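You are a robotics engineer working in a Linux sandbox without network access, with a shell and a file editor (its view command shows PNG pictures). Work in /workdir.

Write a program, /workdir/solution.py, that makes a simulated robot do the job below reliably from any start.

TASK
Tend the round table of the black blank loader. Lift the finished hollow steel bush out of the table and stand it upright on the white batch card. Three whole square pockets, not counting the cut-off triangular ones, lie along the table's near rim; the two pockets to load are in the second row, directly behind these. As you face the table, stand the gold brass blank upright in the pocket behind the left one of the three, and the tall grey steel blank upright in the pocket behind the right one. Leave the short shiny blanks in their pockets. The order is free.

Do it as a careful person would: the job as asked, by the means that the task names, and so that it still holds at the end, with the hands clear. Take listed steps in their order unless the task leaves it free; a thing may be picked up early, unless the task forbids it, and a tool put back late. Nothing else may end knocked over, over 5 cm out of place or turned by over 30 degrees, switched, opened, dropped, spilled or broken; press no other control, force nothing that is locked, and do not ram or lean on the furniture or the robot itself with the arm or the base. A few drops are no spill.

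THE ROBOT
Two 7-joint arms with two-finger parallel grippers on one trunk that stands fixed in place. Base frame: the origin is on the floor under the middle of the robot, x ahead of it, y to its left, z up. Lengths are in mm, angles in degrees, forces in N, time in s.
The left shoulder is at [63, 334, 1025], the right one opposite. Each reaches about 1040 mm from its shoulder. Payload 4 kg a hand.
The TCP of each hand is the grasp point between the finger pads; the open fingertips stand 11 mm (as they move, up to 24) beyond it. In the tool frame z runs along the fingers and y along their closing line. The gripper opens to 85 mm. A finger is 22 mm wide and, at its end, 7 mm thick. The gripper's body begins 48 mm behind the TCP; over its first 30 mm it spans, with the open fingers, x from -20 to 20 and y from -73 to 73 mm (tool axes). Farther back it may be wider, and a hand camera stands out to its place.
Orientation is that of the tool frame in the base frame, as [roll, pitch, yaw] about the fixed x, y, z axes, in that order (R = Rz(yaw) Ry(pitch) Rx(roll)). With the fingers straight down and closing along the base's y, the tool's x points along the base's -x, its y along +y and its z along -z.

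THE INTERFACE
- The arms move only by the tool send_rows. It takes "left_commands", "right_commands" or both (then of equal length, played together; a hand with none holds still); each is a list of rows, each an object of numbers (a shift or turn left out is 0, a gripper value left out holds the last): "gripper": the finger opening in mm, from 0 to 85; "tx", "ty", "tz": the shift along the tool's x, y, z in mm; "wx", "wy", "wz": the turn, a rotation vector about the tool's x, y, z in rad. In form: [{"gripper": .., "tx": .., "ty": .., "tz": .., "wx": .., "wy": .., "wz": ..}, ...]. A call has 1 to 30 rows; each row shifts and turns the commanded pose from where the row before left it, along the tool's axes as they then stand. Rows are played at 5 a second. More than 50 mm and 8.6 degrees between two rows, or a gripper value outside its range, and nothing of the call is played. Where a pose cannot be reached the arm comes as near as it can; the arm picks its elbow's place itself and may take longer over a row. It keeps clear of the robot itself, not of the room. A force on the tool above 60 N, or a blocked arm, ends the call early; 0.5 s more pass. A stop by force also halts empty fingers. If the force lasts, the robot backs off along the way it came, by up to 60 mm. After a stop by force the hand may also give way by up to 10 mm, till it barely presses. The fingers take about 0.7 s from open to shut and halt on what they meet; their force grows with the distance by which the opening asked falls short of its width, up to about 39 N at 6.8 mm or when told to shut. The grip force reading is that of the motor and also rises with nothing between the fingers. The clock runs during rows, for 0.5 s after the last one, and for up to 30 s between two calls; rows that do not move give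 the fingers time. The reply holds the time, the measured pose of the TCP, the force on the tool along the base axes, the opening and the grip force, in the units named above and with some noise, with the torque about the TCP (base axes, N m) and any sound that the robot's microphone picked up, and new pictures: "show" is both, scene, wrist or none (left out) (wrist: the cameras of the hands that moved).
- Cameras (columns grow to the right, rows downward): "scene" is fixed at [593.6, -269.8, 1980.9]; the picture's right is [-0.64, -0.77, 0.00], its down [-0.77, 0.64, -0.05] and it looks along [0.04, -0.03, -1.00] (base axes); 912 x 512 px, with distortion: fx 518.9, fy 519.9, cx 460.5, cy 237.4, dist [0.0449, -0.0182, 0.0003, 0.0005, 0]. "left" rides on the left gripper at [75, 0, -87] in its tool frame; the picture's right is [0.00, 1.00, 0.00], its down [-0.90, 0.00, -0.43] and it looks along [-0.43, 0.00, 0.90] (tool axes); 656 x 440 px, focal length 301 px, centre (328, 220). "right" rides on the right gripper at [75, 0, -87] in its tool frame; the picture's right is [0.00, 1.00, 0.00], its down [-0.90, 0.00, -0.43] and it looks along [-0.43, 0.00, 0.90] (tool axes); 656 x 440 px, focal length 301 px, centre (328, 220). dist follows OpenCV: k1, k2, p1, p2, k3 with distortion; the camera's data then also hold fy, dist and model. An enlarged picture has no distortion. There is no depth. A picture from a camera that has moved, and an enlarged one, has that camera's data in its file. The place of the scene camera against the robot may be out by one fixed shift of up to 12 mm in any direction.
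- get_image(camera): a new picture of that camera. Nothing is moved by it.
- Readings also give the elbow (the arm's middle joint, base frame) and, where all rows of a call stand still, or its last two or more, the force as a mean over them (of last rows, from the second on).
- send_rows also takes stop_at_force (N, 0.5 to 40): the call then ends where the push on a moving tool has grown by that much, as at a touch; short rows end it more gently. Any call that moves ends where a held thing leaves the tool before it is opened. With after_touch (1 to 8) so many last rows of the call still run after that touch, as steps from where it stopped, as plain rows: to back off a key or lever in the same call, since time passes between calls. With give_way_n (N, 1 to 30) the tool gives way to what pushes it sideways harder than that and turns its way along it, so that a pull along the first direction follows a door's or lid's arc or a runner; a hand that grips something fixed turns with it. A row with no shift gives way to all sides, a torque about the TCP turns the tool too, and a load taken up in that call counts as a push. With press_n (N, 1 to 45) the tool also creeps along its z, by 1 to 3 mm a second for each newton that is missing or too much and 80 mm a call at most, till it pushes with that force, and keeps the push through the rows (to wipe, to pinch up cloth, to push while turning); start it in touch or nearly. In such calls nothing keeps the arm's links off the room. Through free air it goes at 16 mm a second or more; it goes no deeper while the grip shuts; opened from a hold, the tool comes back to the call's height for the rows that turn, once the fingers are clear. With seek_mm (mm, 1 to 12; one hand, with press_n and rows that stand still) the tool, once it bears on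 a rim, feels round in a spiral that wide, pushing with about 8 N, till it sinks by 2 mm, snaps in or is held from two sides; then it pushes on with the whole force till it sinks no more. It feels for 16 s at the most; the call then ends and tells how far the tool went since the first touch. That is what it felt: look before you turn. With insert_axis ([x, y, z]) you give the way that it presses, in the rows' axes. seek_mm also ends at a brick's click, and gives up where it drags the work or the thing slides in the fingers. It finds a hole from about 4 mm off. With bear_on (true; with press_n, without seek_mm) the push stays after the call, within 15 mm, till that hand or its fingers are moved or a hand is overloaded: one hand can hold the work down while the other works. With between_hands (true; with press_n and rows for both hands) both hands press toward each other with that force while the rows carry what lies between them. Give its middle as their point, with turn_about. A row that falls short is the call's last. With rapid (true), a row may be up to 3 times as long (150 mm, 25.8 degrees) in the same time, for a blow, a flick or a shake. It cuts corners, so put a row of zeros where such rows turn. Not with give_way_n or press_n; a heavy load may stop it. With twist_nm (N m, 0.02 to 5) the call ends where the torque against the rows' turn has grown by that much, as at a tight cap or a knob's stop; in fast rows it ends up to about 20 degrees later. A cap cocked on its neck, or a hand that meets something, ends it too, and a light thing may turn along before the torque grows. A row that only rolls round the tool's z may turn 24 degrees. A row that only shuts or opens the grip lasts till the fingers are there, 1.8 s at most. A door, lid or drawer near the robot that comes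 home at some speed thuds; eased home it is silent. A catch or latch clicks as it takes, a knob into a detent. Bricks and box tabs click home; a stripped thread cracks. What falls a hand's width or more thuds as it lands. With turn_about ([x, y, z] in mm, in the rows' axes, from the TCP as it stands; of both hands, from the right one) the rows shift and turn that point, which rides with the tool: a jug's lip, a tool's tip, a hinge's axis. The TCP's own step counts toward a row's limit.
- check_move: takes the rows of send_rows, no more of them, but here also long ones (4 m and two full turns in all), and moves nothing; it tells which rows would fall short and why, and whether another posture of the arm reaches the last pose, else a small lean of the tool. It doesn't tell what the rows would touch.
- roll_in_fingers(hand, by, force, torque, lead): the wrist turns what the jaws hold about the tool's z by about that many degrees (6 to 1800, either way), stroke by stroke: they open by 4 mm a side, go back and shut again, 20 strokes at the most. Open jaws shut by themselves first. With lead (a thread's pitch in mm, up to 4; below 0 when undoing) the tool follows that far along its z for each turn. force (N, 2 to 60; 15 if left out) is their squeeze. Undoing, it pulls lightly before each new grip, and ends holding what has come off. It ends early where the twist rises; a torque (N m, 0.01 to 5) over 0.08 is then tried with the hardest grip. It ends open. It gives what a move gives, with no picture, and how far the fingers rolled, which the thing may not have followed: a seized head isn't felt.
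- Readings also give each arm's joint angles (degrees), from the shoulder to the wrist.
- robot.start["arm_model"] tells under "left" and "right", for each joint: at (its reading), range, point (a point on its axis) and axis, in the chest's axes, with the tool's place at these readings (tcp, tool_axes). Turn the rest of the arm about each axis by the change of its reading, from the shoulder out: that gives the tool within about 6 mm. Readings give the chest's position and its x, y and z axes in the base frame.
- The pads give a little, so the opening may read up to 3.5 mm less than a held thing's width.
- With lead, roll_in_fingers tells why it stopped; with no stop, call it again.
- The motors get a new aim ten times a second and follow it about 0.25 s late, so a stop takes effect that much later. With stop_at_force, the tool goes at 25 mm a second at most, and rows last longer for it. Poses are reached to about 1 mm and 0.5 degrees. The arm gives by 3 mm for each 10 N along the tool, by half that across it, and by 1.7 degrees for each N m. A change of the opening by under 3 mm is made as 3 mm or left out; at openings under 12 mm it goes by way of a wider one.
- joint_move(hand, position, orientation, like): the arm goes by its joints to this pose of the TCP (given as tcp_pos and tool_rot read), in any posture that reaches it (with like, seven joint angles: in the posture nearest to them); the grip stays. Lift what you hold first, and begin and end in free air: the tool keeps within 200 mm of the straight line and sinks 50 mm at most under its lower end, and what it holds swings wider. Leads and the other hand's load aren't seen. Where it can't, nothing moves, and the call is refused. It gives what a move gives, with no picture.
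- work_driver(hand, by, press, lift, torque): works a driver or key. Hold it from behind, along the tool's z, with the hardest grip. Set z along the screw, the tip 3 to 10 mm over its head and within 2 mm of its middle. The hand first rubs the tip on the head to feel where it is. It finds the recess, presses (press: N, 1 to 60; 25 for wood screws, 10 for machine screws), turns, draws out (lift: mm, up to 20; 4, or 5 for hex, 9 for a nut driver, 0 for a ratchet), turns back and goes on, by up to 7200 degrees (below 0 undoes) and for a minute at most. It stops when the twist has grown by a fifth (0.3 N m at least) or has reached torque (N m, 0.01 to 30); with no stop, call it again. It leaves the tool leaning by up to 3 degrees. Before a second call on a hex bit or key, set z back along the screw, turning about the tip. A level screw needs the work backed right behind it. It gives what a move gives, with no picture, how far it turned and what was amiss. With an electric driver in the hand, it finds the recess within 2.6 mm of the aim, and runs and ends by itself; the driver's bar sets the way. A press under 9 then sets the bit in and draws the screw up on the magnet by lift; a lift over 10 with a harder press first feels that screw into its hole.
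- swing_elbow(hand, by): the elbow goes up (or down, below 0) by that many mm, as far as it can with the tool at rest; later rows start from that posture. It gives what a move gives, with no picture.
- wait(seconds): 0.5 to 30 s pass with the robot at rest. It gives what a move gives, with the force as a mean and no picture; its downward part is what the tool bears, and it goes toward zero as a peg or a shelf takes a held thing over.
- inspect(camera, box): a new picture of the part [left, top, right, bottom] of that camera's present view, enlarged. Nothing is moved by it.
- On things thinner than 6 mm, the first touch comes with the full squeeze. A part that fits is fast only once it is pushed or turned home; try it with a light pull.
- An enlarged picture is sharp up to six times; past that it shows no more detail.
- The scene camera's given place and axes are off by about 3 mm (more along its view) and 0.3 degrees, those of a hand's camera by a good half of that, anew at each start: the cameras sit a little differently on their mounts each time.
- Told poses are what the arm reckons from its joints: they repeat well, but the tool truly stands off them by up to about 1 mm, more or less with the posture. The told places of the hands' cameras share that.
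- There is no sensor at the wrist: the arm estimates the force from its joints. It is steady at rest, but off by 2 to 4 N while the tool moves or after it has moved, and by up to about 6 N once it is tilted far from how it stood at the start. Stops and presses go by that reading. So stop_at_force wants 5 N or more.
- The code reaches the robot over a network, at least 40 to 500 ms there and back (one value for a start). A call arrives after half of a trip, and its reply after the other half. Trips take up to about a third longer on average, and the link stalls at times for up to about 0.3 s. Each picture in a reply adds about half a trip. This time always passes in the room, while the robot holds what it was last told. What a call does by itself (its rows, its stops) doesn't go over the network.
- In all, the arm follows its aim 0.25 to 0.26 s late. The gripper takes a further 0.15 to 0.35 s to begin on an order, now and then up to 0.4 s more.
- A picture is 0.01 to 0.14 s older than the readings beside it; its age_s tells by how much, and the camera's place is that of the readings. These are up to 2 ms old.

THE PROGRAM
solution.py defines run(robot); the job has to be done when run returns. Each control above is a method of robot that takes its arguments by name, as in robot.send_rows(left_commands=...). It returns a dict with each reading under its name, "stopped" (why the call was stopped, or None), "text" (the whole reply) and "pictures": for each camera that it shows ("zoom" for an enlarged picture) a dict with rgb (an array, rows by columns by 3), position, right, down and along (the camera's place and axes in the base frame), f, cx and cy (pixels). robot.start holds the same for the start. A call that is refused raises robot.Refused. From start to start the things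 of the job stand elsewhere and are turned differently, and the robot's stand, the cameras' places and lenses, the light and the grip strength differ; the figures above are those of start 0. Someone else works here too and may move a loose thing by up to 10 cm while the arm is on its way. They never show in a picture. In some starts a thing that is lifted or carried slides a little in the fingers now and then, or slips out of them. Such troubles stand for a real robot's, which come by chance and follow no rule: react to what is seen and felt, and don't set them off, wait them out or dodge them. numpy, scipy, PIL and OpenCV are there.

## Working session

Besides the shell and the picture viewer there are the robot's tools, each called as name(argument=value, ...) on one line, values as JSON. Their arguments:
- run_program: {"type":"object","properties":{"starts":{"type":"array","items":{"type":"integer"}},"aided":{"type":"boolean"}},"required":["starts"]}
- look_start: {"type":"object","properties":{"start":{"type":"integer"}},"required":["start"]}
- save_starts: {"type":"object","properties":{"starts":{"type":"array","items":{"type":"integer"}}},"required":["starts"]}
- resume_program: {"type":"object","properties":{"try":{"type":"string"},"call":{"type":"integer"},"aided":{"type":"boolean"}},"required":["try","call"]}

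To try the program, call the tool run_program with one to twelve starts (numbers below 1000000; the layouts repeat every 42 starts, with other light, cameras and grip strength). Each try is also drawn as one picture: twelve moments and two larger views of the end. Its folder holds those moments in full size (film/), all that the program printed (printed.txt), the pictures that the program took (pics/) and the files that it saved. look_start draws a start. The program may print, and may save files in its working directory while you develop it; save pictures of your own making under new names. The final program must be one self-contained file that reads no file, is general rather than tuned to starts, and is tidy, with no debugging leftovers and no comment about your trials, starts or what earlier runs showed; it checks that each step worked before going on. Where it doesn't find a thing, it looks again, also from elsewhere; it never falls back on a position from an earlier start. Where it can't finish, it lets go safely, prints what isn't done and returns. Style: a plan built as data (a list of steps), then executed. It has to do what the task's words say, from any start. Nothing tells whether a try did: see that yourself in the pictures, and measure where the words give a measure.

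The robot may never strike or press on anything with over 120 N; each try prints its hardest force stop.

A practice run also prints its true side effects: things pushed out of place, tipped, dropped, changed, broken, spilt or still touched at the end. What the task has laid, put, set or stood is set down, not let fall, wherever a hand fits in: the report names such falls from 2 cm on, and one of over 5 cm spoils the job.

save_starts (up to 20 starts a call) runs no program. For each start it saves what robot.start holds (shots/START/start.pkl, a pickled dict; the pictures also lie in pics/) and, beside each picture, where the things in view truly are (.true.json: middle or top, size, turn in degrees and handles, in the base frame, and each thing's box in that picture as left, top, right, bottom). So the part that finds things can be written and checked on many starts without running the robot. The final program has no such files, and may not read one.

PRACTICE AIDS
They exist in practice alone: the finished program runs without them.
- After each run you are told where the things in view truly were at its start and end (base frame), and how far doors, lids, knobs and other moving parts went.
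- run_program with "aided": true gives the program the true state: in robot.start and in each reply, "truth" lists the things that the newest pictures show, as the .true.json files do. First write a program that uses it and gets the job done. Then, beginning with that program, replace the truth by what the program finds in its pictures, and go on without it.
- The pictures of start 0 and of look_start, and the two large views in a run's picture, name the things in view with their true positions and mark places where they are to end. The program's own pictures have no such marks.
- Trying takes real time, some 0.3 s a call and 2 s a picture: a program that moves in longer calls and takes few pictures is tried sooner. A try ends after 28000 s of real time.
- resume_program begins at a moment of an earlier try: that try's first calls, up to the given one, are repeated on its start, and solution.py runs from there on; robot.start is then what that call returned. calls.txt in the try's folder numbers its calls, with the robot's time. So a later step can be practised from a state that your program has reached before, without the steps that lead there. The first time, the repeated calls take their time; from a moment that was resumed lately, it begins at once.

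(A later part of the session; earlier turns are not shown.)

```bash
    (uphill, left, height), (goal_uphill, goal_left, _) = on_table(here[:3, 3]), on_table(goal[:3, 3])
    skim, spot = PLATE_TOP + 8, here[:2, 3]
    column = left - off_grid(left)
    leaves = not (over_table(goal) and abs(column - goal_left) < PITCH / 2)
    if over_table(here):
        if not in_pocket(start):
            stages.append(Stage([table_pose(uphill, side, max(height, skim)) for side in (left, column)], 6, None))
        if leaves:
            rim = table_pose(rim_middle(column), column, skim)
            stages += [Stage([pose], 15, None) for pose in between(stages[-1].poses[-1], rim, 70, 90)]
            spot = np.array([LANE, column])
            stages.append(Stage([frame((*spot, rim[2, 3])), frame((*spot, LEDGE_TOP + 25))], 20, None))
    if leaves or not over_table(here):
        stages += way_along_ledge(part, spot, (LANE, goal_left) if over_table(goal) else goal[:2, 3], others, card)
        if not over_table(goal):
            return stages
        uphill = rim_middle(goal_left)
        rim = table_pose(uphill, goal_left, PLATE_TOP + 22)
        stages.append(Stage([frame((LANE, goal_left, rim[2, 3] - 8)), rim], 22, None))
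        uphill += 10
    entry, above = table_pose(uphill, goal_left, skim), table_pose(goal_uphill, goal_left, skim)
    first, *rest = between(entry, above, 45, 90)
    return stages + [Stage([entry, first], 14, None)] + [Stage([pose], 14, None) for pose in rest]


def choose_spins(part, held, start, stages, goal, shoulder, side, others, holding):
    """Turn each pose of a way about the part's axis so that the hand is clear and the arm at ease."""
    dense, last = [], start
    for stage in stages:
        dense.append([])
        for pose in stage.poses:
            dense[-1] += between(last, pose, 45, 15)
            last = pose
    poses = [start] + sum(dense, []) + [goal]
    spins = np.array([frame(axes=turn("z", spin)) for spin in SPINS])
    change = np.abs((SPINS[:, None] - SPINS + 180) % 360 - 180)
    totals, sources = np.zeros(len(SPINS)), []
    for index, pose in enumerate(poses):
        at_rest = index == len(poses) - 1 or (index == 0 and holding is None)
        most = 0 if index in (0, len(poses) - 1) or (index == 1 and holding is None) else 20
        options = totals + np.where(change <= most, (change / 12) ** 2, np.inf)
        sources.append(options.argmin(1))
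        tools = pose @ spins @ inverse(held)
        totals = options.min(1) + strain(tools, shoulder, side) * (3 if at_rest else 10 / len(poses))
        if index == 0 and holding is not None:
            totals += (angle_between(tools[:, :3, 1], holding[:3, 1]) / 6) ** 2
            continue
        live = np.flatnonzero(totals < totals.min() + 25)
        if not len(live):
            return None
        room = np.full(len(SPINS), -1.0)
        room[live] = (np.min([hand_room(backed_off(tools[live], back), opening(part), others)
                              for back in (0, 12, 25, 50, STAND_OFF)], 0)
                      if at_rest else hand_room(tools[live], 2 * part.radius, others))
        totals += np.where(room >= CLEARANCE, 2 * np.exp(-np.abs(room) / 5), np.inf)
    if not np.isfinite(totals.min()):
        return None
    chosen = [totals.argmin()]
    for source in sources[:0:-1]:
        chosen.append(source[chosen[-1]])
    spun = iter([pose @ spins[index] for pose, index in zip(poses, chosen[::-1])])
    first = Stage([next(spun)], 5, None)
    middle = [stage._replace(poses=[next(spun) for _ in group]) for stage, group in zip(stages, dense)]
    return Transfer(totals.min(), held, [first] + middle + [Stage([next(spun)], 3, None)])


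def grips(part, start, goal):
    """Ways to hold a part, the surest first: as deep as the fingertips' room allows, the camera on top."""
    def held(lean, height, set_back):
        tool = frame((-set_back, 0, height), turn("y", -lean) @ np.diag([1.0, -1.0, -1.0]))
        return inverse(tool)

    if has_fallen(start):
        for leans in ((75, 60), (88, 45)):
            yield [held(lean, part.height * 0.6, 24 * np.sin(np.radians(lean)) + 11 * np.cos(np.radians(lean))
                        + 5 - part.radius) for lean in leans]
        return
    floor = PLATE_TOP if in_pocket(start) or in_pocket(goal) else part.height / 8
    for leans, extra in (((45, 55, 63), 3), ((35, 50, 63), 8), ((15, 30, 45, 60), 15)):
        heights = [floor + extra + 24 * np.cos(np.radians(lean)) + 11 * np.sin(np.radians(lean)) for lean in leans]
        yield [held(lean, height, 6) for lean, height in zip(leans, heights) if height < part.height + 12]


def plan_transfer(part, start, goal, shoulder, side, others, card):
    """The best grip and way to bring a part to its goal with one hand, or None."""
    starts = [start]
    if has_fallen(start) and not part.bore:
        starts.append(standing(apply(start, (0, 0, part.height)), -start[:3, 2]))
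    for group in grips(part, start, goal):
        plans = [choose_spins(part, held, pose, way(part, pose, goal, others, card), goal, shoulder, side, others, None)
                 for pose in starts for held in group]
        if any(plans):
            return min(filter(None, plans), key=lambda plan: plan.cost)
    return None


def free_way(start, end, gap, others):
    """Poses by which an empty hand gets from start to end with the most room."""
    def raised(pose, x, z):
        return frame((min(pose[0, 3], x), pose[1, 3], max(pose[2, 3], z)), pose[:3, :3])

    def room(corners):
        poses = [pose for a, b in zip([start] + corners, corners) for pose in between(a, b, 20, 8)]
        from_ends = [min(np.linalg.norm((pose - stop)[:3, 3]) for stop in (start, end)) for pose in poses]
        return min(0.0, np.min(hand_room(poses, gap, others) - np.minimum(0.3 * np.array(from_ends), 25)))

    ways = [[end]] + [[raised(start, x, z), raised(end, x, z), end] for z in (40, 110) for x in (0, -240, -310)]
    ways.append([raised(start, 500, 110), raised(start, -310, 110), raised(end, -310, 110), raised(end, 500, 110), end])
    return max(ways, key=room)


E
cat > src/4_job.py <<'E'
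# ---------------------------------------------------------------- the robot

class Trouble(Exception):
    """An attempt went wrong; looking again and trying anew may help."""


def tool_pose(position, heading, lean):
    """Fingers down, then leaned forward toward the heading, with the camera on top."""
    return frame(position, turn("z", heading) @ turn("y", -lean) @ np.diag([1.0, -1.0, -1.0]))


HOMES = {"left": (tool_pose((380, 480, 1200), -15, 45), (30, -15, 60, 100, -15, 60, 60)),
         "right": (tool_pose((430, -340, 1200), 0, 50), (-40, 10, -60, 115, 50, 30, -50))}


class Arm:
    """One arm with its camera. Its poses are in the frame that from_base leads to."""

    def __init__(self, robot, side):
        self.robot, self.side = robot, side
        self.from_base = np.eye(4)
        self.note(robot.start)

    def note(self, reply):
        self.measured = frame(reply[f"{self.side}_tcp_pos"], turn("xyz", reply[f"{self.side}_tool_rot"]))
        self.aim = self.measured
        self.gap = reply[f"{self.side}_finger_gap"]

    @property
    def pose(self):
        return self.from_base @ self.measured

    @property
    def shoulder(self):
        return apply(self.from_base, SHOULDERS[self.side])

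    def is_at(self, pose, distance=4.0):
        return len(between(self.pose, pose, distance, 3.0)) == 1

    def send(self, rows, **options):
        reply = self.robot.send_rows(**{f"{self.side}_commands": rows}, **options)
        self.note(reply)
        return reply["stopped"]

    def move(self, corners, pace, touch=None):
        """Go straight from corner to corner at pace mm a row; tell why it stopped, if it did."""
        poses = [self.aim]
        for corner in corners:
            poses += between(poses[-1], inverse(self.from_base) @ corner, pace, 7.0)
        for first in range(0, len(poses) - 1, 30):
            batch = poses[first:first + 31]
            steps = [inverse(a) @ b for a, b in zip(batch, batch[1:])]
            rows = [dict(zip(("tx", "ty", "tz", "wx", "wy", "wz"),
                             np.r_[step[:3, 3], Rotation.from_matrix(step[:3, :3]).as_rotvec()].tolist()))
                    for step in steps]
            stopped = self.send(rows, **({"stop_at_force": touch} if touch else {}))
            if stopped:
                return stopped
            if not self.is_at(self.from_base @ batch[-1], 6.0):
                return "the arm fell short"
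            # Rows go on from the commanded pose, which the measured one only scatters round.
            self.aim = blend(batch[-1], self.measured, 0.35)
        return None

    def grip(self, gap):
        if gap == 0 or abs(gap - self.gap) > 3:
            self.robot_aim = self.aim
            self.send([{"gripper": float(gap)}])
            self.aim = self.robot_aim

    def go_home(self):
        """From free air near home, take the posture with the elbow outward and the wrist mid-range."""
        pose, posture = HOMES[self.side]
        angles = Rotation.from_matrix(pose[:3, :3]).as_euler("xyz", degrees=True)
        self.note(self.robot.joint_move(hand=self.side, position=pose[:3, 3].tolist(),
                                        orientation=angles.tolist(), like=list(posture)))

    def picture(self):
        return self.robot.get_image(camera=self.side)["pictures"][self.side]

    def view(self, picture=None, hidden=()):
        """What the camera sees past the hand."""
        boxes = [apply(self.pose, lattice(*spans)) for *spans, _ in hand_boxes(self.gap)[:7]]
        return View(picture or self.picture(), self.from_base, boxes + list(hidden))


# ---------------------------------------------------------------- the job

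Step = namedtuple("Step", "part place")
POCKETS = {"left pocket": PITCH, "right pocket": -PITCH}

# The bush has to make room for the brass blank, and on the card it would stand in that blank's way.
PLAN = [
    Step(STEEL, "right pocket"),
    Step(BUSH, "ledge"),
    Step(BRASS, "left pocket"),
    Step(BUSH, "card"),
]

# Places to look from: hand, position, heading and lean.
LOOKOUTS = [
    ("right", (-200, 0, 160), 0, 42),
    ("left", (-270, 620, 170), -10, 42),
    ("right", (-300, 250, 130), 25, 48),
    ("right", (-230, -280, 160), 0, 40),
    ("left", (-190, 740, 120), 0, 45),
    ("left", (-300, 480, 90), -35, 48),
    ("right", (-290, 0, 70), 30, 45),
]
SEEN = 0.58             # least score of a part that counts as found
SEEN_HELD = 0.4
SEEN_CARD = 0.5
SEEN_LOADER = 0.4
ATTEMPTS = 10


class Job:
    def __init__(self, robot):
        self.robot = robot
        self.arms = {side: Arm(robot, side) for side in ("right", "left")}
        self.parts = {}
        self.card = None
        self.holding = None

    # ----- looking

    def find_loader(self):
        for arm in reversed(self.arms.values()):
            home = HOMES[arm.side][0]
            arm.move([frame(home[:3, 3] - (40, 0, 0), arm.pose[:3, :3])], 40)
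            arm.grip(85)
            arm.go_home()
        arm = self.arms["right"]
        for shift in ((0, 0, 0), (0, -150, 40), (0, 120, 40), (60, 0, 0)):
            if any(shift):
                arm.move([frame(shift) @ HOMES["right"][0]], 40)
            score, place = find_loader(arm.view())
            if score > SEEN_LOADER:
                break
        else:
            raise Trouble("the round table was not found")
        self.use_loader_frame(place)
        self.travel(arm, tool_pose(*LOOKOUTS[0][1:]))
        score, place = find_loader(View(arm.picture(), np.eye(4)), place)
        if score > SEEN_LOADER * 0.6:
            self.use_loader_frame(place)

    def use_loader_frame(self, place):
        for arm in self.arms.values():
            arm.from_base = inverse(frame((place[0], place[1], POCKET_HEIGHT), turn("z", place[2])))

    def survey(self, wanted):
        """Look from one place after another until the card and the wanted parts are found."""
        for side, *lookout in LOOKOUTS:
            if self.card is not None and all(part in self.parts for part in wanted):
                return
            arm = self.take_turn(side)
            self.travel(arm, tool_pose(*lookout))
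            arm.grip(85)
            view = arm.view()
            self.note_card(view)
            ahead = view.position + view.axes[:, 2] * (view.position[2] + 50) / -view.axes[2, 2]
            for part in wanted:
                if part not in self.parts:
                    self.note_part(view, part, ahead, 330)

    def note_part(self, view, part, near, reach):
        score, pose = find_part(view, part, UPRIGHT, near, reach)
        if score < SEEN and part in self.dropped:
            score, pose = find_part(view, part, FALLEN, near, reach)
        if score >= SEEN:
            self.parts[part] = pose
        return score >= SEEN

    def note_card(self, view):
        score, pose = find_card(view)
        if score >= SEEN_CARD:
            self.card = pose
        return score >= SEEN_CARD

    def look_again(self, view, part):
        """Update where a part is; tell how far that is from where it was thought to be."""
        before = middle_of(part, self.parts[part])
        if any(self.note_part(view, part, before, reach) for reach in (15, 130)):
            return np.linalg.norm(middle_of(part, self.parts[part]) - before)
        del self.parts[part]
        raise Trouble(f"the {part.name} is not where it was")

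    def others(self, part):
        return {other: pose for other, pose in self.parts.items() if other != part}

    # ----- moving with an empty hand

    def travel(self, arm, pose):
        for _ in range(3):
            if arm.is_at(pose) or not arm.move(free_way(arm.pose, pose, arm.gap, self.parts), 35):
                return
        raise Trouble(f"the {arm.side} arm did not get where it was sent")

    def park(self, arm):
        home = arm.from_base @ HOMES[arm.side][0]
        if not arm.is_at(home):
            arm.move(free_way(arm.pose, home, arm.gap, self.parts), 35)
            if arm.pose[0, 3] < LEDGE_FRONT and arm.pose[2, 3] > 150:
                arm.go_home()

    def take_turn(self, side):
        """Only one arm works at a time; the other waits at home."""
        for arm in self.arms.values():
            if arm.side != side:
                self.park(arm)
        return self.arms[side]

    # ----- where parts go

    def free_spots(self, part, near):
        """Places on the lane that are clear of the card and of other parts, the nearest first."""
        spots = [np.array([LANE, y, LEDGE_TOP]) for y in np.arange(-300.0, LEDGE_LEFT - 70, 25)]
        spots = [spot for spot in spots if off_card(self.card, spot) > part.flange + 12
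                 and abs(spot[1] - POSTS[0][1]) > 70
                 and all(np.linalg.norm(spot - middle_of(*other)) > 95 for other in self.others(part).items())]
        return [frame(spot) for spot in sorted(spots, key=lambda spot: abs(spot[1] - near))]

    def goals(self, step):
        if step.place in POCKETS:
            return [table_pose(0, POCKETS[step.place], 0)]
        if step.place == "card":
            return [frame(self.card[:3, 3] - (shift, 0, 0)) for shift in (3, 11)]
        return self.free_spots(step.part, -PITCH / 2)[:3]

    def holds(self, step):
        pose = self.parts.get(step.part)
        if pose is None or has_fallen(pose):
            return False
        if step.place in POCKETS:
            return in_pocket(pose) and np.abs(on_table(pose[:3, 3])[:2] - (0, POCKETS[step.place])).max() < POCKET_HALF
        if step.place == "card":
            return self.card is not None and off_card(self.card, pose[:3, 3]) < -step.part.flange
        return not over_table(pose) and pose[1, 3] < 0

    def choose(self, step):
        """The arm and transfer for a step; failing that, one that brings the part to a better place."""
        part, start = step.part, self.parts[step.part]

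        def plan(side, source, goal):
            return plan_transfer(part, source, goal, self.arms[side].shoulder, side, self.others(part), self.card)

        if not has_fallen(start):
            for side, goal in product(self.arms, self.goals(step)):
                transfer = plan(side, start, goal)
                if transfer:
                    return side, transfer
        for spot in self.free_spots(part, start[1, 3] - (0 if has_fallen(start) else 100))[:12:2]:
            for side in self.arms:
                transfer = plan(side, start, spot)
                if transfer:
                    return side, transfer
        raise Trouble(f"no hand has a clear way with the {part.name}")

    # ----- handling

    def approach(self, step):
        """Bring open fingers round the part. It is looked at all the way, since it may be moved."""
        part = step.part
        for _ in range(6):
            side, transfer = self.choose(step)
            arm = self.take_turn(side)
            planned = middle_of(part, self.parts[part])
            grasp = transfer.stages[0].poses[0] @ inverse(transfer.held)
            stand_off = backed_off(grasp, STAND_OFF)
            self.travel(arm, stand_off)
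            arm.grip(opening(part))
            for back, pace, touch in ((42, 13, None), (0, 5, 12), (None, None, None)):
                try:
                    self.look_again(arm.view(), part)
                    shift = middle_of(part, self.parts[part]) - planned
                    if np.linalg.norm(shift) > 7:
                        break
                    if back is None:
                        return arm, transfer
                    stopped = arm.move([frame(shift) @ backed_off(grasp, back)], pace, touch)
                    if stopped:
                        raise Trouble(f"on the way to the {part.name}: {stopped}")
                except Trouble:
                    arm.move([stand_off], 13)
                    raise
            arm.move([stand_off], 13)
        raise Trouble(f"the {part.name} does not stay in place")

    def close_on(self, arm, part, transfer):
        arm.grip(0)
        if abs(arm.gap - 2 * part.radius) > 4:
            self.release(arm, part)
            raise Trouble(f"the fingers did not close on the {part.name}")
        view = View(arm.picture(), inverse(arm.measured))
        held = transfer.held

        def score(shifts):
            middles = apply(held, np.c_[shifts, np.full(len(shifts), part.height / 2)])
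            return part_score(view, part, middles, np.tile(held[:3, 2], (len(shifts), 1)))

        shifts = lattice(np.arange(-8, 8.1, 0.5), np.arange(-4, 4.1, 0.5))
        _, (ahead, aside) = climb(score, shifts[np.argmax(score(shifts))], (0.25, 0.25))
        # The fingers centre the part, so any offset seen along the closing line is the camera's own.
        self.holding = Hold(arm, part, held @ frame((ahead, 0, 0)), frame(held[:3, 1] * aside))
        del self.parts[part]

    def check_hold(self, picture):
        """Update how the part sits in the fingers; tell whether it has shifted."""
        arm, part, held, camera_error = self.holding
        if arm.gap < 2 * part.radius - 6:
            self.lose()
        score, seen = find_held(View(picture, inverse(arm.measured)), part, camera_error @ held)
        now = inverse(camera_error) @ seen
        if score < SEEN_HELD or len(between(held, now, 2.5, 3.0)) == 1:
            return False
        self.holding = self.holding._replace(held=now)
        return True

    def lose(self):
        arm, part = self.holding[:2]
        self.holding = None
        self.dropped.add(part)
        arm.move([frame((0, 0, 90)) @ arm.pose], 15)
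        arm.grip(85)
        self.note_part(arm.view(), part, arm.pose[:3, 3] - (0, 0, 130), 150)
        raise Trouble(f"the {part.name} slipped out of the fingers")

    def carry(self, step, transfer):
        """Follow the stages; plan anew when the part shifts in the fingers or the card is moved."""
        arm, part = self.holding[:2]
        _, *stages, last = transfer.stages
        goal, to_card = last.poses[0], step.place == "card" and off_card(self.card, last.poses[0][:3, 3]) < 0
        for _ in range(80):
            if not stages:
                return goal
            stage = stages.pop(0)
            stopped = arm.move([pose @ inverse(self.holding.held) for pose in stage.poses], stage.pace, stage.touch)
            picture = arm.picture()
            shifted = self.check_hold(picture)
            here = arm.pose @ self.holding.held
            goals = [goal] if stopped or shifted else []
            if to_card and np.linalg.norm((here - goal)[:2, 3]) < 150:
                card = self.card
                self.note_card(arm.view(picture, [apply(here, lattice(*[(-part.flange, part.flange)] * 2, (0, part.height)))]))
                if off_card(self.card, goal[:3, 3]) > -part.flange - 5:
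                    goals = self.goals(step)
            if not goals:
                continue
            spots = self.free_spots(part, here[1, 3])[:4]
            unsure = len(between(transfer.held, self.holding.held, 12, 6)) > 1 and not over_table(here)
            replanned = self.replan(spots + goals if unsure and over_table(goal) else goals + spots)
            _, *stages, last = replanned.stages
            goal = last.poses[0]
            to_card = to_card and off_card(self.card, goal[:3, 3]) < 0
        raise Trouble(f"the {part.name} did not get to its place")

    def replan(self, goals):
        arm, part, held, _ = self.holding
        here = arm.pose @ held
        start = standing(here[:3, 3], here[:3, 2])
        for goal in goals:
            goal = standing(goal[:3, 3], goal[:3, 2])
            transfer = choose_spins(part, held, start, way(part, start, goal, self.parts, self.card), goal,
                                    arm.shoulder, arm.side, self.parts, arm.pose)
            if transfer:
                return transfer
        raise Trouble(f"there is no clear way on with the {part.name}")

    def set_down(self, goal):
        """Lower the part until it bears on its place."""
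        arm, part = self.holding[:2]
        depth = 4.0
        for _ in range(8):
            touched = arm.move([goal @ frame((0, 0, -depth)) @ inverse(self.holding.held)], 3, 7)
            self.check_hold(arm.picture())
            offset = inverse(goal) @ arm.pose @ self.holding.held
            if angle_between(offset[:3, 2], UP) > 5 or np.linalg.norm(offset[:2, 3]) > 6:
                arm.move([goal @ frame((0, 0, max(offset[2, 3], 0) + 6)) @ inverse(self.holding.held)], 3)
            elif touched and offset[2, 3] < 6:
                return
            elif not touched:
                depth += 4
        raise Trouble(f"the {part.name} did not come to rest")

    def release(self, arm, part):
        arm.grip(opening(part))
        self.holding = None
        arm.move([backed_off(arm.pose, STAND_OFF)], 12)

    def let_go(self):
        """Put down whatever is held, as gently as may be."""
        if self.holding is None:
            return
        arm, part, held, _ = self.holding
        for _ in range(2):
            arm.move([frame((0, 0, LEDGE_TOP - arm.pose[2, 3])) @ arm.pose], 4, 8)
        self.dropped.add(part)
        self.release(arm, part)

    def attempt(self, step):
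        self.survey([step.part])
        if step.part not in self.parts or self.card is None:
            raise Trouble(f"the {step.part.name if self.card is not None else 'card'} was not found")
        if self.holds(step):
            return
        arm, transfer = self.approach(step)
        self.close_on(arm, step.part, transfer)
        goal = self.carry(step, transfer)
        self.set_down(goal)
        self.release(arm, step.part)
        self.parts[step.part] = goal
        view = arm.view()
        self.note_card(view)
        self.look_again(view, step.part)

    def do(self, step):
        for _ in range(ATTEMPTS):
            try:
                self.attempt(step)
            except (Trouble, self.robot.Refused) as trouble:
                print(f"{step.part.name} to the {step.place}: {trouble}")
                self.let_go()
                if "not found" in str(trouble):
                    return
            if self.holds(step):
                return


Hold = namedtuple("Hold", "arm part held camera_error")


def run(robot):
    job = Job(robot)
    job.dropped = set()
    job.find_loader()
    job.survey([STEEL, BRASS, BUSH])
    for step in PLAN:
        job.do(step)
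    job.take_turn("left")
    for step in PLAN:
        if step.place != "ledge" and not job.holds(step):
            print(f"Not done: the {step.part.name} is not in the {step.place}.")
E
python3 - <<'E'
s=open('/workdir/src/1_head.py').read()
a=s.index('def between'); b=s.index('def lattice')
s=s[:a]+'''def rotation_from(a, b):
    return Rotation.from_matrix(a[:3, :3].T @ b[:3, :3]).as_rotvec()


def blend(a, b, share):
    return frame(a[:3, 3] + share * (b - a)[:3, 3],
                 a[:3, :3] @ Rotation.from_rotvec(share * rotation_from(a, b)).as_matrix())


def apart(a, b, distance, angle):
    """How far two poses are apart, in units of the given distance or angle, whichever makes more."""
    return max(np.linalg.norm((b - a)[:3, 3]) / distance, np.degrees(np.linalg.norm(rotation_from(a, b))) / angle)


def between(a, b, distance, angle):
    """Evenly spaced poses from just after a up to b."""
    count = max(1, int(np.ceil(apart(a, b, distance, angle))))
    return [blend(a, b, (index + 1) / count) for index in range(count)]


'''+s[b:]
open('/workdir/src/1_head.py','w').write(s)
s=open('/workdir/src/2_vision.py').read()
s=s.replace('apart = (np.abs','distinct = (np.abs').replace('guesses[apart], scores[apart]','guesses[distinct], scores[distinct]')
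open('/workdir/src/2_vision.py','w').write(s)
E
cat > src/9_dev.py <<'E'


# ======== development logger
import pickle as _pk, time as _tm, traceback as _tb
_f=open('log.txt','w'); _S={'t':0,'truth':{},'n':0,'O':None,'job':None}
np.set_printoptions(suppress=True,precision=1,linewidth=200)
def _log(*a): _f.write('%6.1f '%_S['t']+' '.join(str(x) for x in a)+'\n'); _f.flush()
_print=print
def print(*a): _log('PRINT',*a); _print(str(a[0])[:70])
_N={'steel blank':'steel blank','brass blank':'brass blank','bush':'turned bush'}
class _Rob:
    def __init__(s,r):
        s.r=r; s.start=r.start; s.Refused=r.Refused; s.k=0; s.upd(r.start)
    def upd(s,rep):
        _S['t']=rep.get('time',_S['t'])
        for x in rep.get('truth') or []:
            o=_S['truth'].get(x['name']); j=_S['job']
            if x['name']=='first loading pocket': _S['O']=np.array(x['top'])-[0,92,0]
            if o and 'centre' in x and 'short' not in x['name'] and np.linalg.norm(np.subtract(o['centre'],x['centre']))>3.5 and not(j and j.holding and _N[j.holding[1].name]==x['name']):
                _log('MOVED',x['name'],o['centre']-_S['O'],x['centre']-_S['O'],x['tilt'],x['yaw'])
            _S['truth'][x['name']]=x
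    def __getattr__(s,n):
        def f(**k):
            s.k+=1; rep=getattr(s.r,n)(**k); s.upd(rep); j=_S['job']
            for c in (rep.get('pictures') or {}).values():
                a=j.arms.get(k.get('camera'))
                d=dict(c); d['rgb']=cv2.imencode('.png',c['rgb'])[1]; d['truth']=dict(_S['truth']); d['O']=_S['O']
                if a: d.update(tool=a.measured,gap=a.gap,side=a.side,from_base=a.from_base,hold=j.holding and (j.holding[1].name,j.holding[2],j.holding[3]))
                _pk.dump(d,open('q%03d.pkl'%_S['n'],'wb')); _S['n']+=1
            if n in('send_rows','joint_move','swing_elbow'):
                h=k.get('hand') or ('left' if 'left_commands' in k else 'right'); a=j.arms[h]
                T=frame(rep[h+'_tcp_pos'],turn('xyz',rep[h+'_tool_rot'])); P=a.from_base@T; z=P[:3,2]; ex=''
                if j.holding and _N[j.holding[1].name] in _S['truth']:
                    x=_S['truth'][_N[j.holding[1].name]]; H=T@j.holding[2]
                    ex='HELDERR %s tilt %d/%.0f'%(apply(inverse(H),x['centre'])-[0,0,j.holding[1].height/2],x['tilt'],angle_between(H[:3,2],UP))
                _log('#%d'%s.k,h[0],n[:4],len(k.get(h+'_commands',[])),P[:3,3],'az %.0f ln %.0f'%(np.degrees(np.arctan2(z[1],z[0])),angle_between(z,-UP)),'g',rep[h+'_finger_gap'],'F',np.array(rep[h+'_wrist_force']),'q',np.round(rep[h+'_joint angles']).astype(int),ex,('STOP '+rep['stopped'][25:65]) if rep['stopped'] else '',rep.get('heard',''))
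            return rep
        return f
def _wrap(name,fmt):
    g=globals()[name]
    def w(*a,**k):
        t=_tm.process_time(); r=g(*a,**k); _log('   ',name,'pic',_S['n']-1,fmt(r,*a),'(%.1fs)'%(_tm.process_time()-t)); return r
    globals()[name]=w
def _err(name,p):
    x=_S['truth'].get(name)
    return '' if x is None else 'err %s'%(apply(inverse(_S['job'].arms['right'].from_base),p)-x['centre'])
_wrap('find_part',lambda r,v,p,*a:'%s %.2f '%(p.name,r[0])+('' if r[1] is None else '%s ax %s %s'%(middle_of(p,r[1]),r[1][:3,2],_err(_N[p.name],middle_of(p,r[1])))))
_wrap('find_card',lambda r,*a:'%.2f '%r[0]+('' if r[1] is None else '%s %s'%(r[1][:2,3],_err('batch card',r[1][:3,3]))))
_wrap('find_loader',lambda r,*a:'%.2f %s %s'%(r[0],r[1],_S['O']))
_wrap('find_held',lambda r,v,p,h,*a:'%.2f d %s ang %.1f'%(r[0],apply(inverse(h),middle_of(p,r[1]))-[0,0,p.height/2],angle_between(h[:3,2],r[1][:3,2])))
_wrap('plan_transfer',lambda r,p,s,g,sh,side,*a:'%s %s->%s '%(side,s[:3,3],g[:3,3])+('None' if r is None else 'cost %.1f lean %.0f tcp %s'%(r.cost,angle_between(r.held[:3,2],-UP),inverse(r.held)[:3,3])))
_init=Job.__init__
def _i(s,r): _S['job']=s; _init(s,r)
Job.__init__=_i
_run=run
def run(robot):
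    try: _run(_Rob(robot))
    except Exception: _log('CRASH',_tb.format_exc()); raise
    if _S['O'] is not None:
        for n in ('steel blank','brass blank'): _log('END',n,on_table(_S['truth'][n]['centre']-_S['O']),_S['truth'][n]['tilt'])
        _log('END bush',np.subtract(_S['truth']['turned bush']['centre'],_S['truth']['batch card']['centre']),_S['truth']['turned bush']['tilt'])
E
cat > mk.sh <<'E'
cd /workdir; cat src/[1-4]*.py > sol.py; if [ "$1" = final ]; then cp sol.py solution.py; else cat sol.py src/9_dev.py $1 > solution.py; fi
E
sh mk.sh; cat > t2.py <<'E'
from sol import *
import time
np.set_printoptions(suppress=True,precision=0,linewidth=200)
def show(p,s,g,O,side,oth,card):
    t=time.time(); r=plan_transfer(p,s,g,np.array(SHOULDERS[side])-O,side,oth,card); print(p.name,side,'%.1fs'%(time.time()-t),r and (r.cost,angle_between(r.held[:3,2],-UP),inverse(r.held)[:3,3]))
    if r: print('  ',' | '.join('%s %.0f'%(st.poses[-1][:3,3],np.degrees(np.arctan2(st.poses[-1][1,0],st.poses[-1][0,0]))) for st in r.stages))
O=np.array([757,-360,916.]); card=frame((-188,356,-94),turn('z',90)); br={BRASS:frame((-193,668,-96))}
show(STEEL,frame((-187,610,-96)),table_pose(0,-92,0),O,'right',{**br,BUSH:table_pose(-13,95,0)},card)
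st={STEEL:table_pose(0,-92,0)}
show(BUSH,table_pose(-13,95,0),frame((-203,-50,-96)),O,'right',{**br,**st},card)
show(BRASS,frame((-189,790,-96)),table_pose(0,92,0),O,'right',{BUSH:frame((-203,-50,-96)),**st},card)
show(BRASS,frame((-189,790,-96)),frame((-203,690,-96)),O,'left',{BUSH:frame((-203,-50,-96)),**st},card)
show(BUSH,frame((-203,-50,-96)),frame((-191,356,-94)),O,'right',st,card)
E
python3 t2.py
```

```text
steel blank right 0.7s (np.float64(8.531163107734525), np.float64(45.00000000000001), array([-6.,  0., 46.]))
   [-187.  610.  -96.] 55 | [-187.  610.   -1.] 50 | [-203.  499.  -74.] 30 | [-203.  459.  -74.] 30 | [-203.  420.  -74.] 25 | [-203.  380.  -74.] 15 | [-203.  341.  -74.] 10 | [-203.  302.  -74.] 10 | [-203.  262.  -74.] 5 | [-203.  144.  -74.] -20 | [-203.   26.  -74.] -25 | [-203.  -92.  -74.] -30 | [-138.  -92.    5.] -31 | [-85. -92.   4.] -31 | [-46. -92.  15.] -31 | [ -7. -92.  25.] -31 | [  0. -92.   0.] -31
bush right 0.4s (np.float64(8.103615896499486), np.float64(45.00000000000001), array([-6.,  0., 46.]))
   [-13.  95.  -3.] -16 | [-1. 92.  3.] -16 | [-7. 92. 25.] -16 | [-70.  92.   8.] -16 | [-134.   92.   -9.] -21 | [-203.   92.  -71.] -25 | [-203.   92.  -84.] -25 | [-203.  -14.  -84.] -35 | [-203.  -50.  -84.] -35 | [-203.  -50.  -96.] -35
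brass blank right 0.4s (np.float64(10.081082544065422), np.float64(54.99999999999999), array([-6.,  0., 44.]))
   [-189.  790.  -96.] 55 | [-189.  790.  -74.] 55 | [-203.  678.  -74.] 45 | [-203.  561.  -74.] 35 | [-203.  444.  -74.] 30 | [-203.  405.  -74.] 25 | [-203.  366.  -74.] 15 | [-203.  327.  -74.] 10 | [-203.  287.  -74.] 0 | [-203.  170.  -74.] -20 | [-203.   92.  -74.] -25 | [-138.   92.    5.] -26 | [-85.  92.   4.] -21 | [-46.  92.  15.] -16 | [-7. 92. 25.] -16 | [ 0. 92.  0.] -16
brass blank left 0.2s (np.float64(4.371280201531632), np.float64(45.00000000000001), array([-6.,  0., 38.]))
   [-189.  790.  -96.] 40 | [-189.  790.  -74.] 40 | [-203.  690.  -74.] 40 | [-203.  690.  -96.] 40
bush right 0.3s (np.float64(7.267557928992476), np.float64(45.00000000000001), array([-6.,  0., 33.]))
   [-203.  -50.  -96.] -35 | [-203.  -50.  -84.] -35 | [-203.   67.  -84.] -30 | [-203.  185.  -84.] -15 | [-203.  263.  -84.] 5 | [-203.  302.  -84.] 5 | [-203.  341.  -84.] 5 | [-191.  356.  -84.] 5 | [-191.  356.  -94.] 5
```

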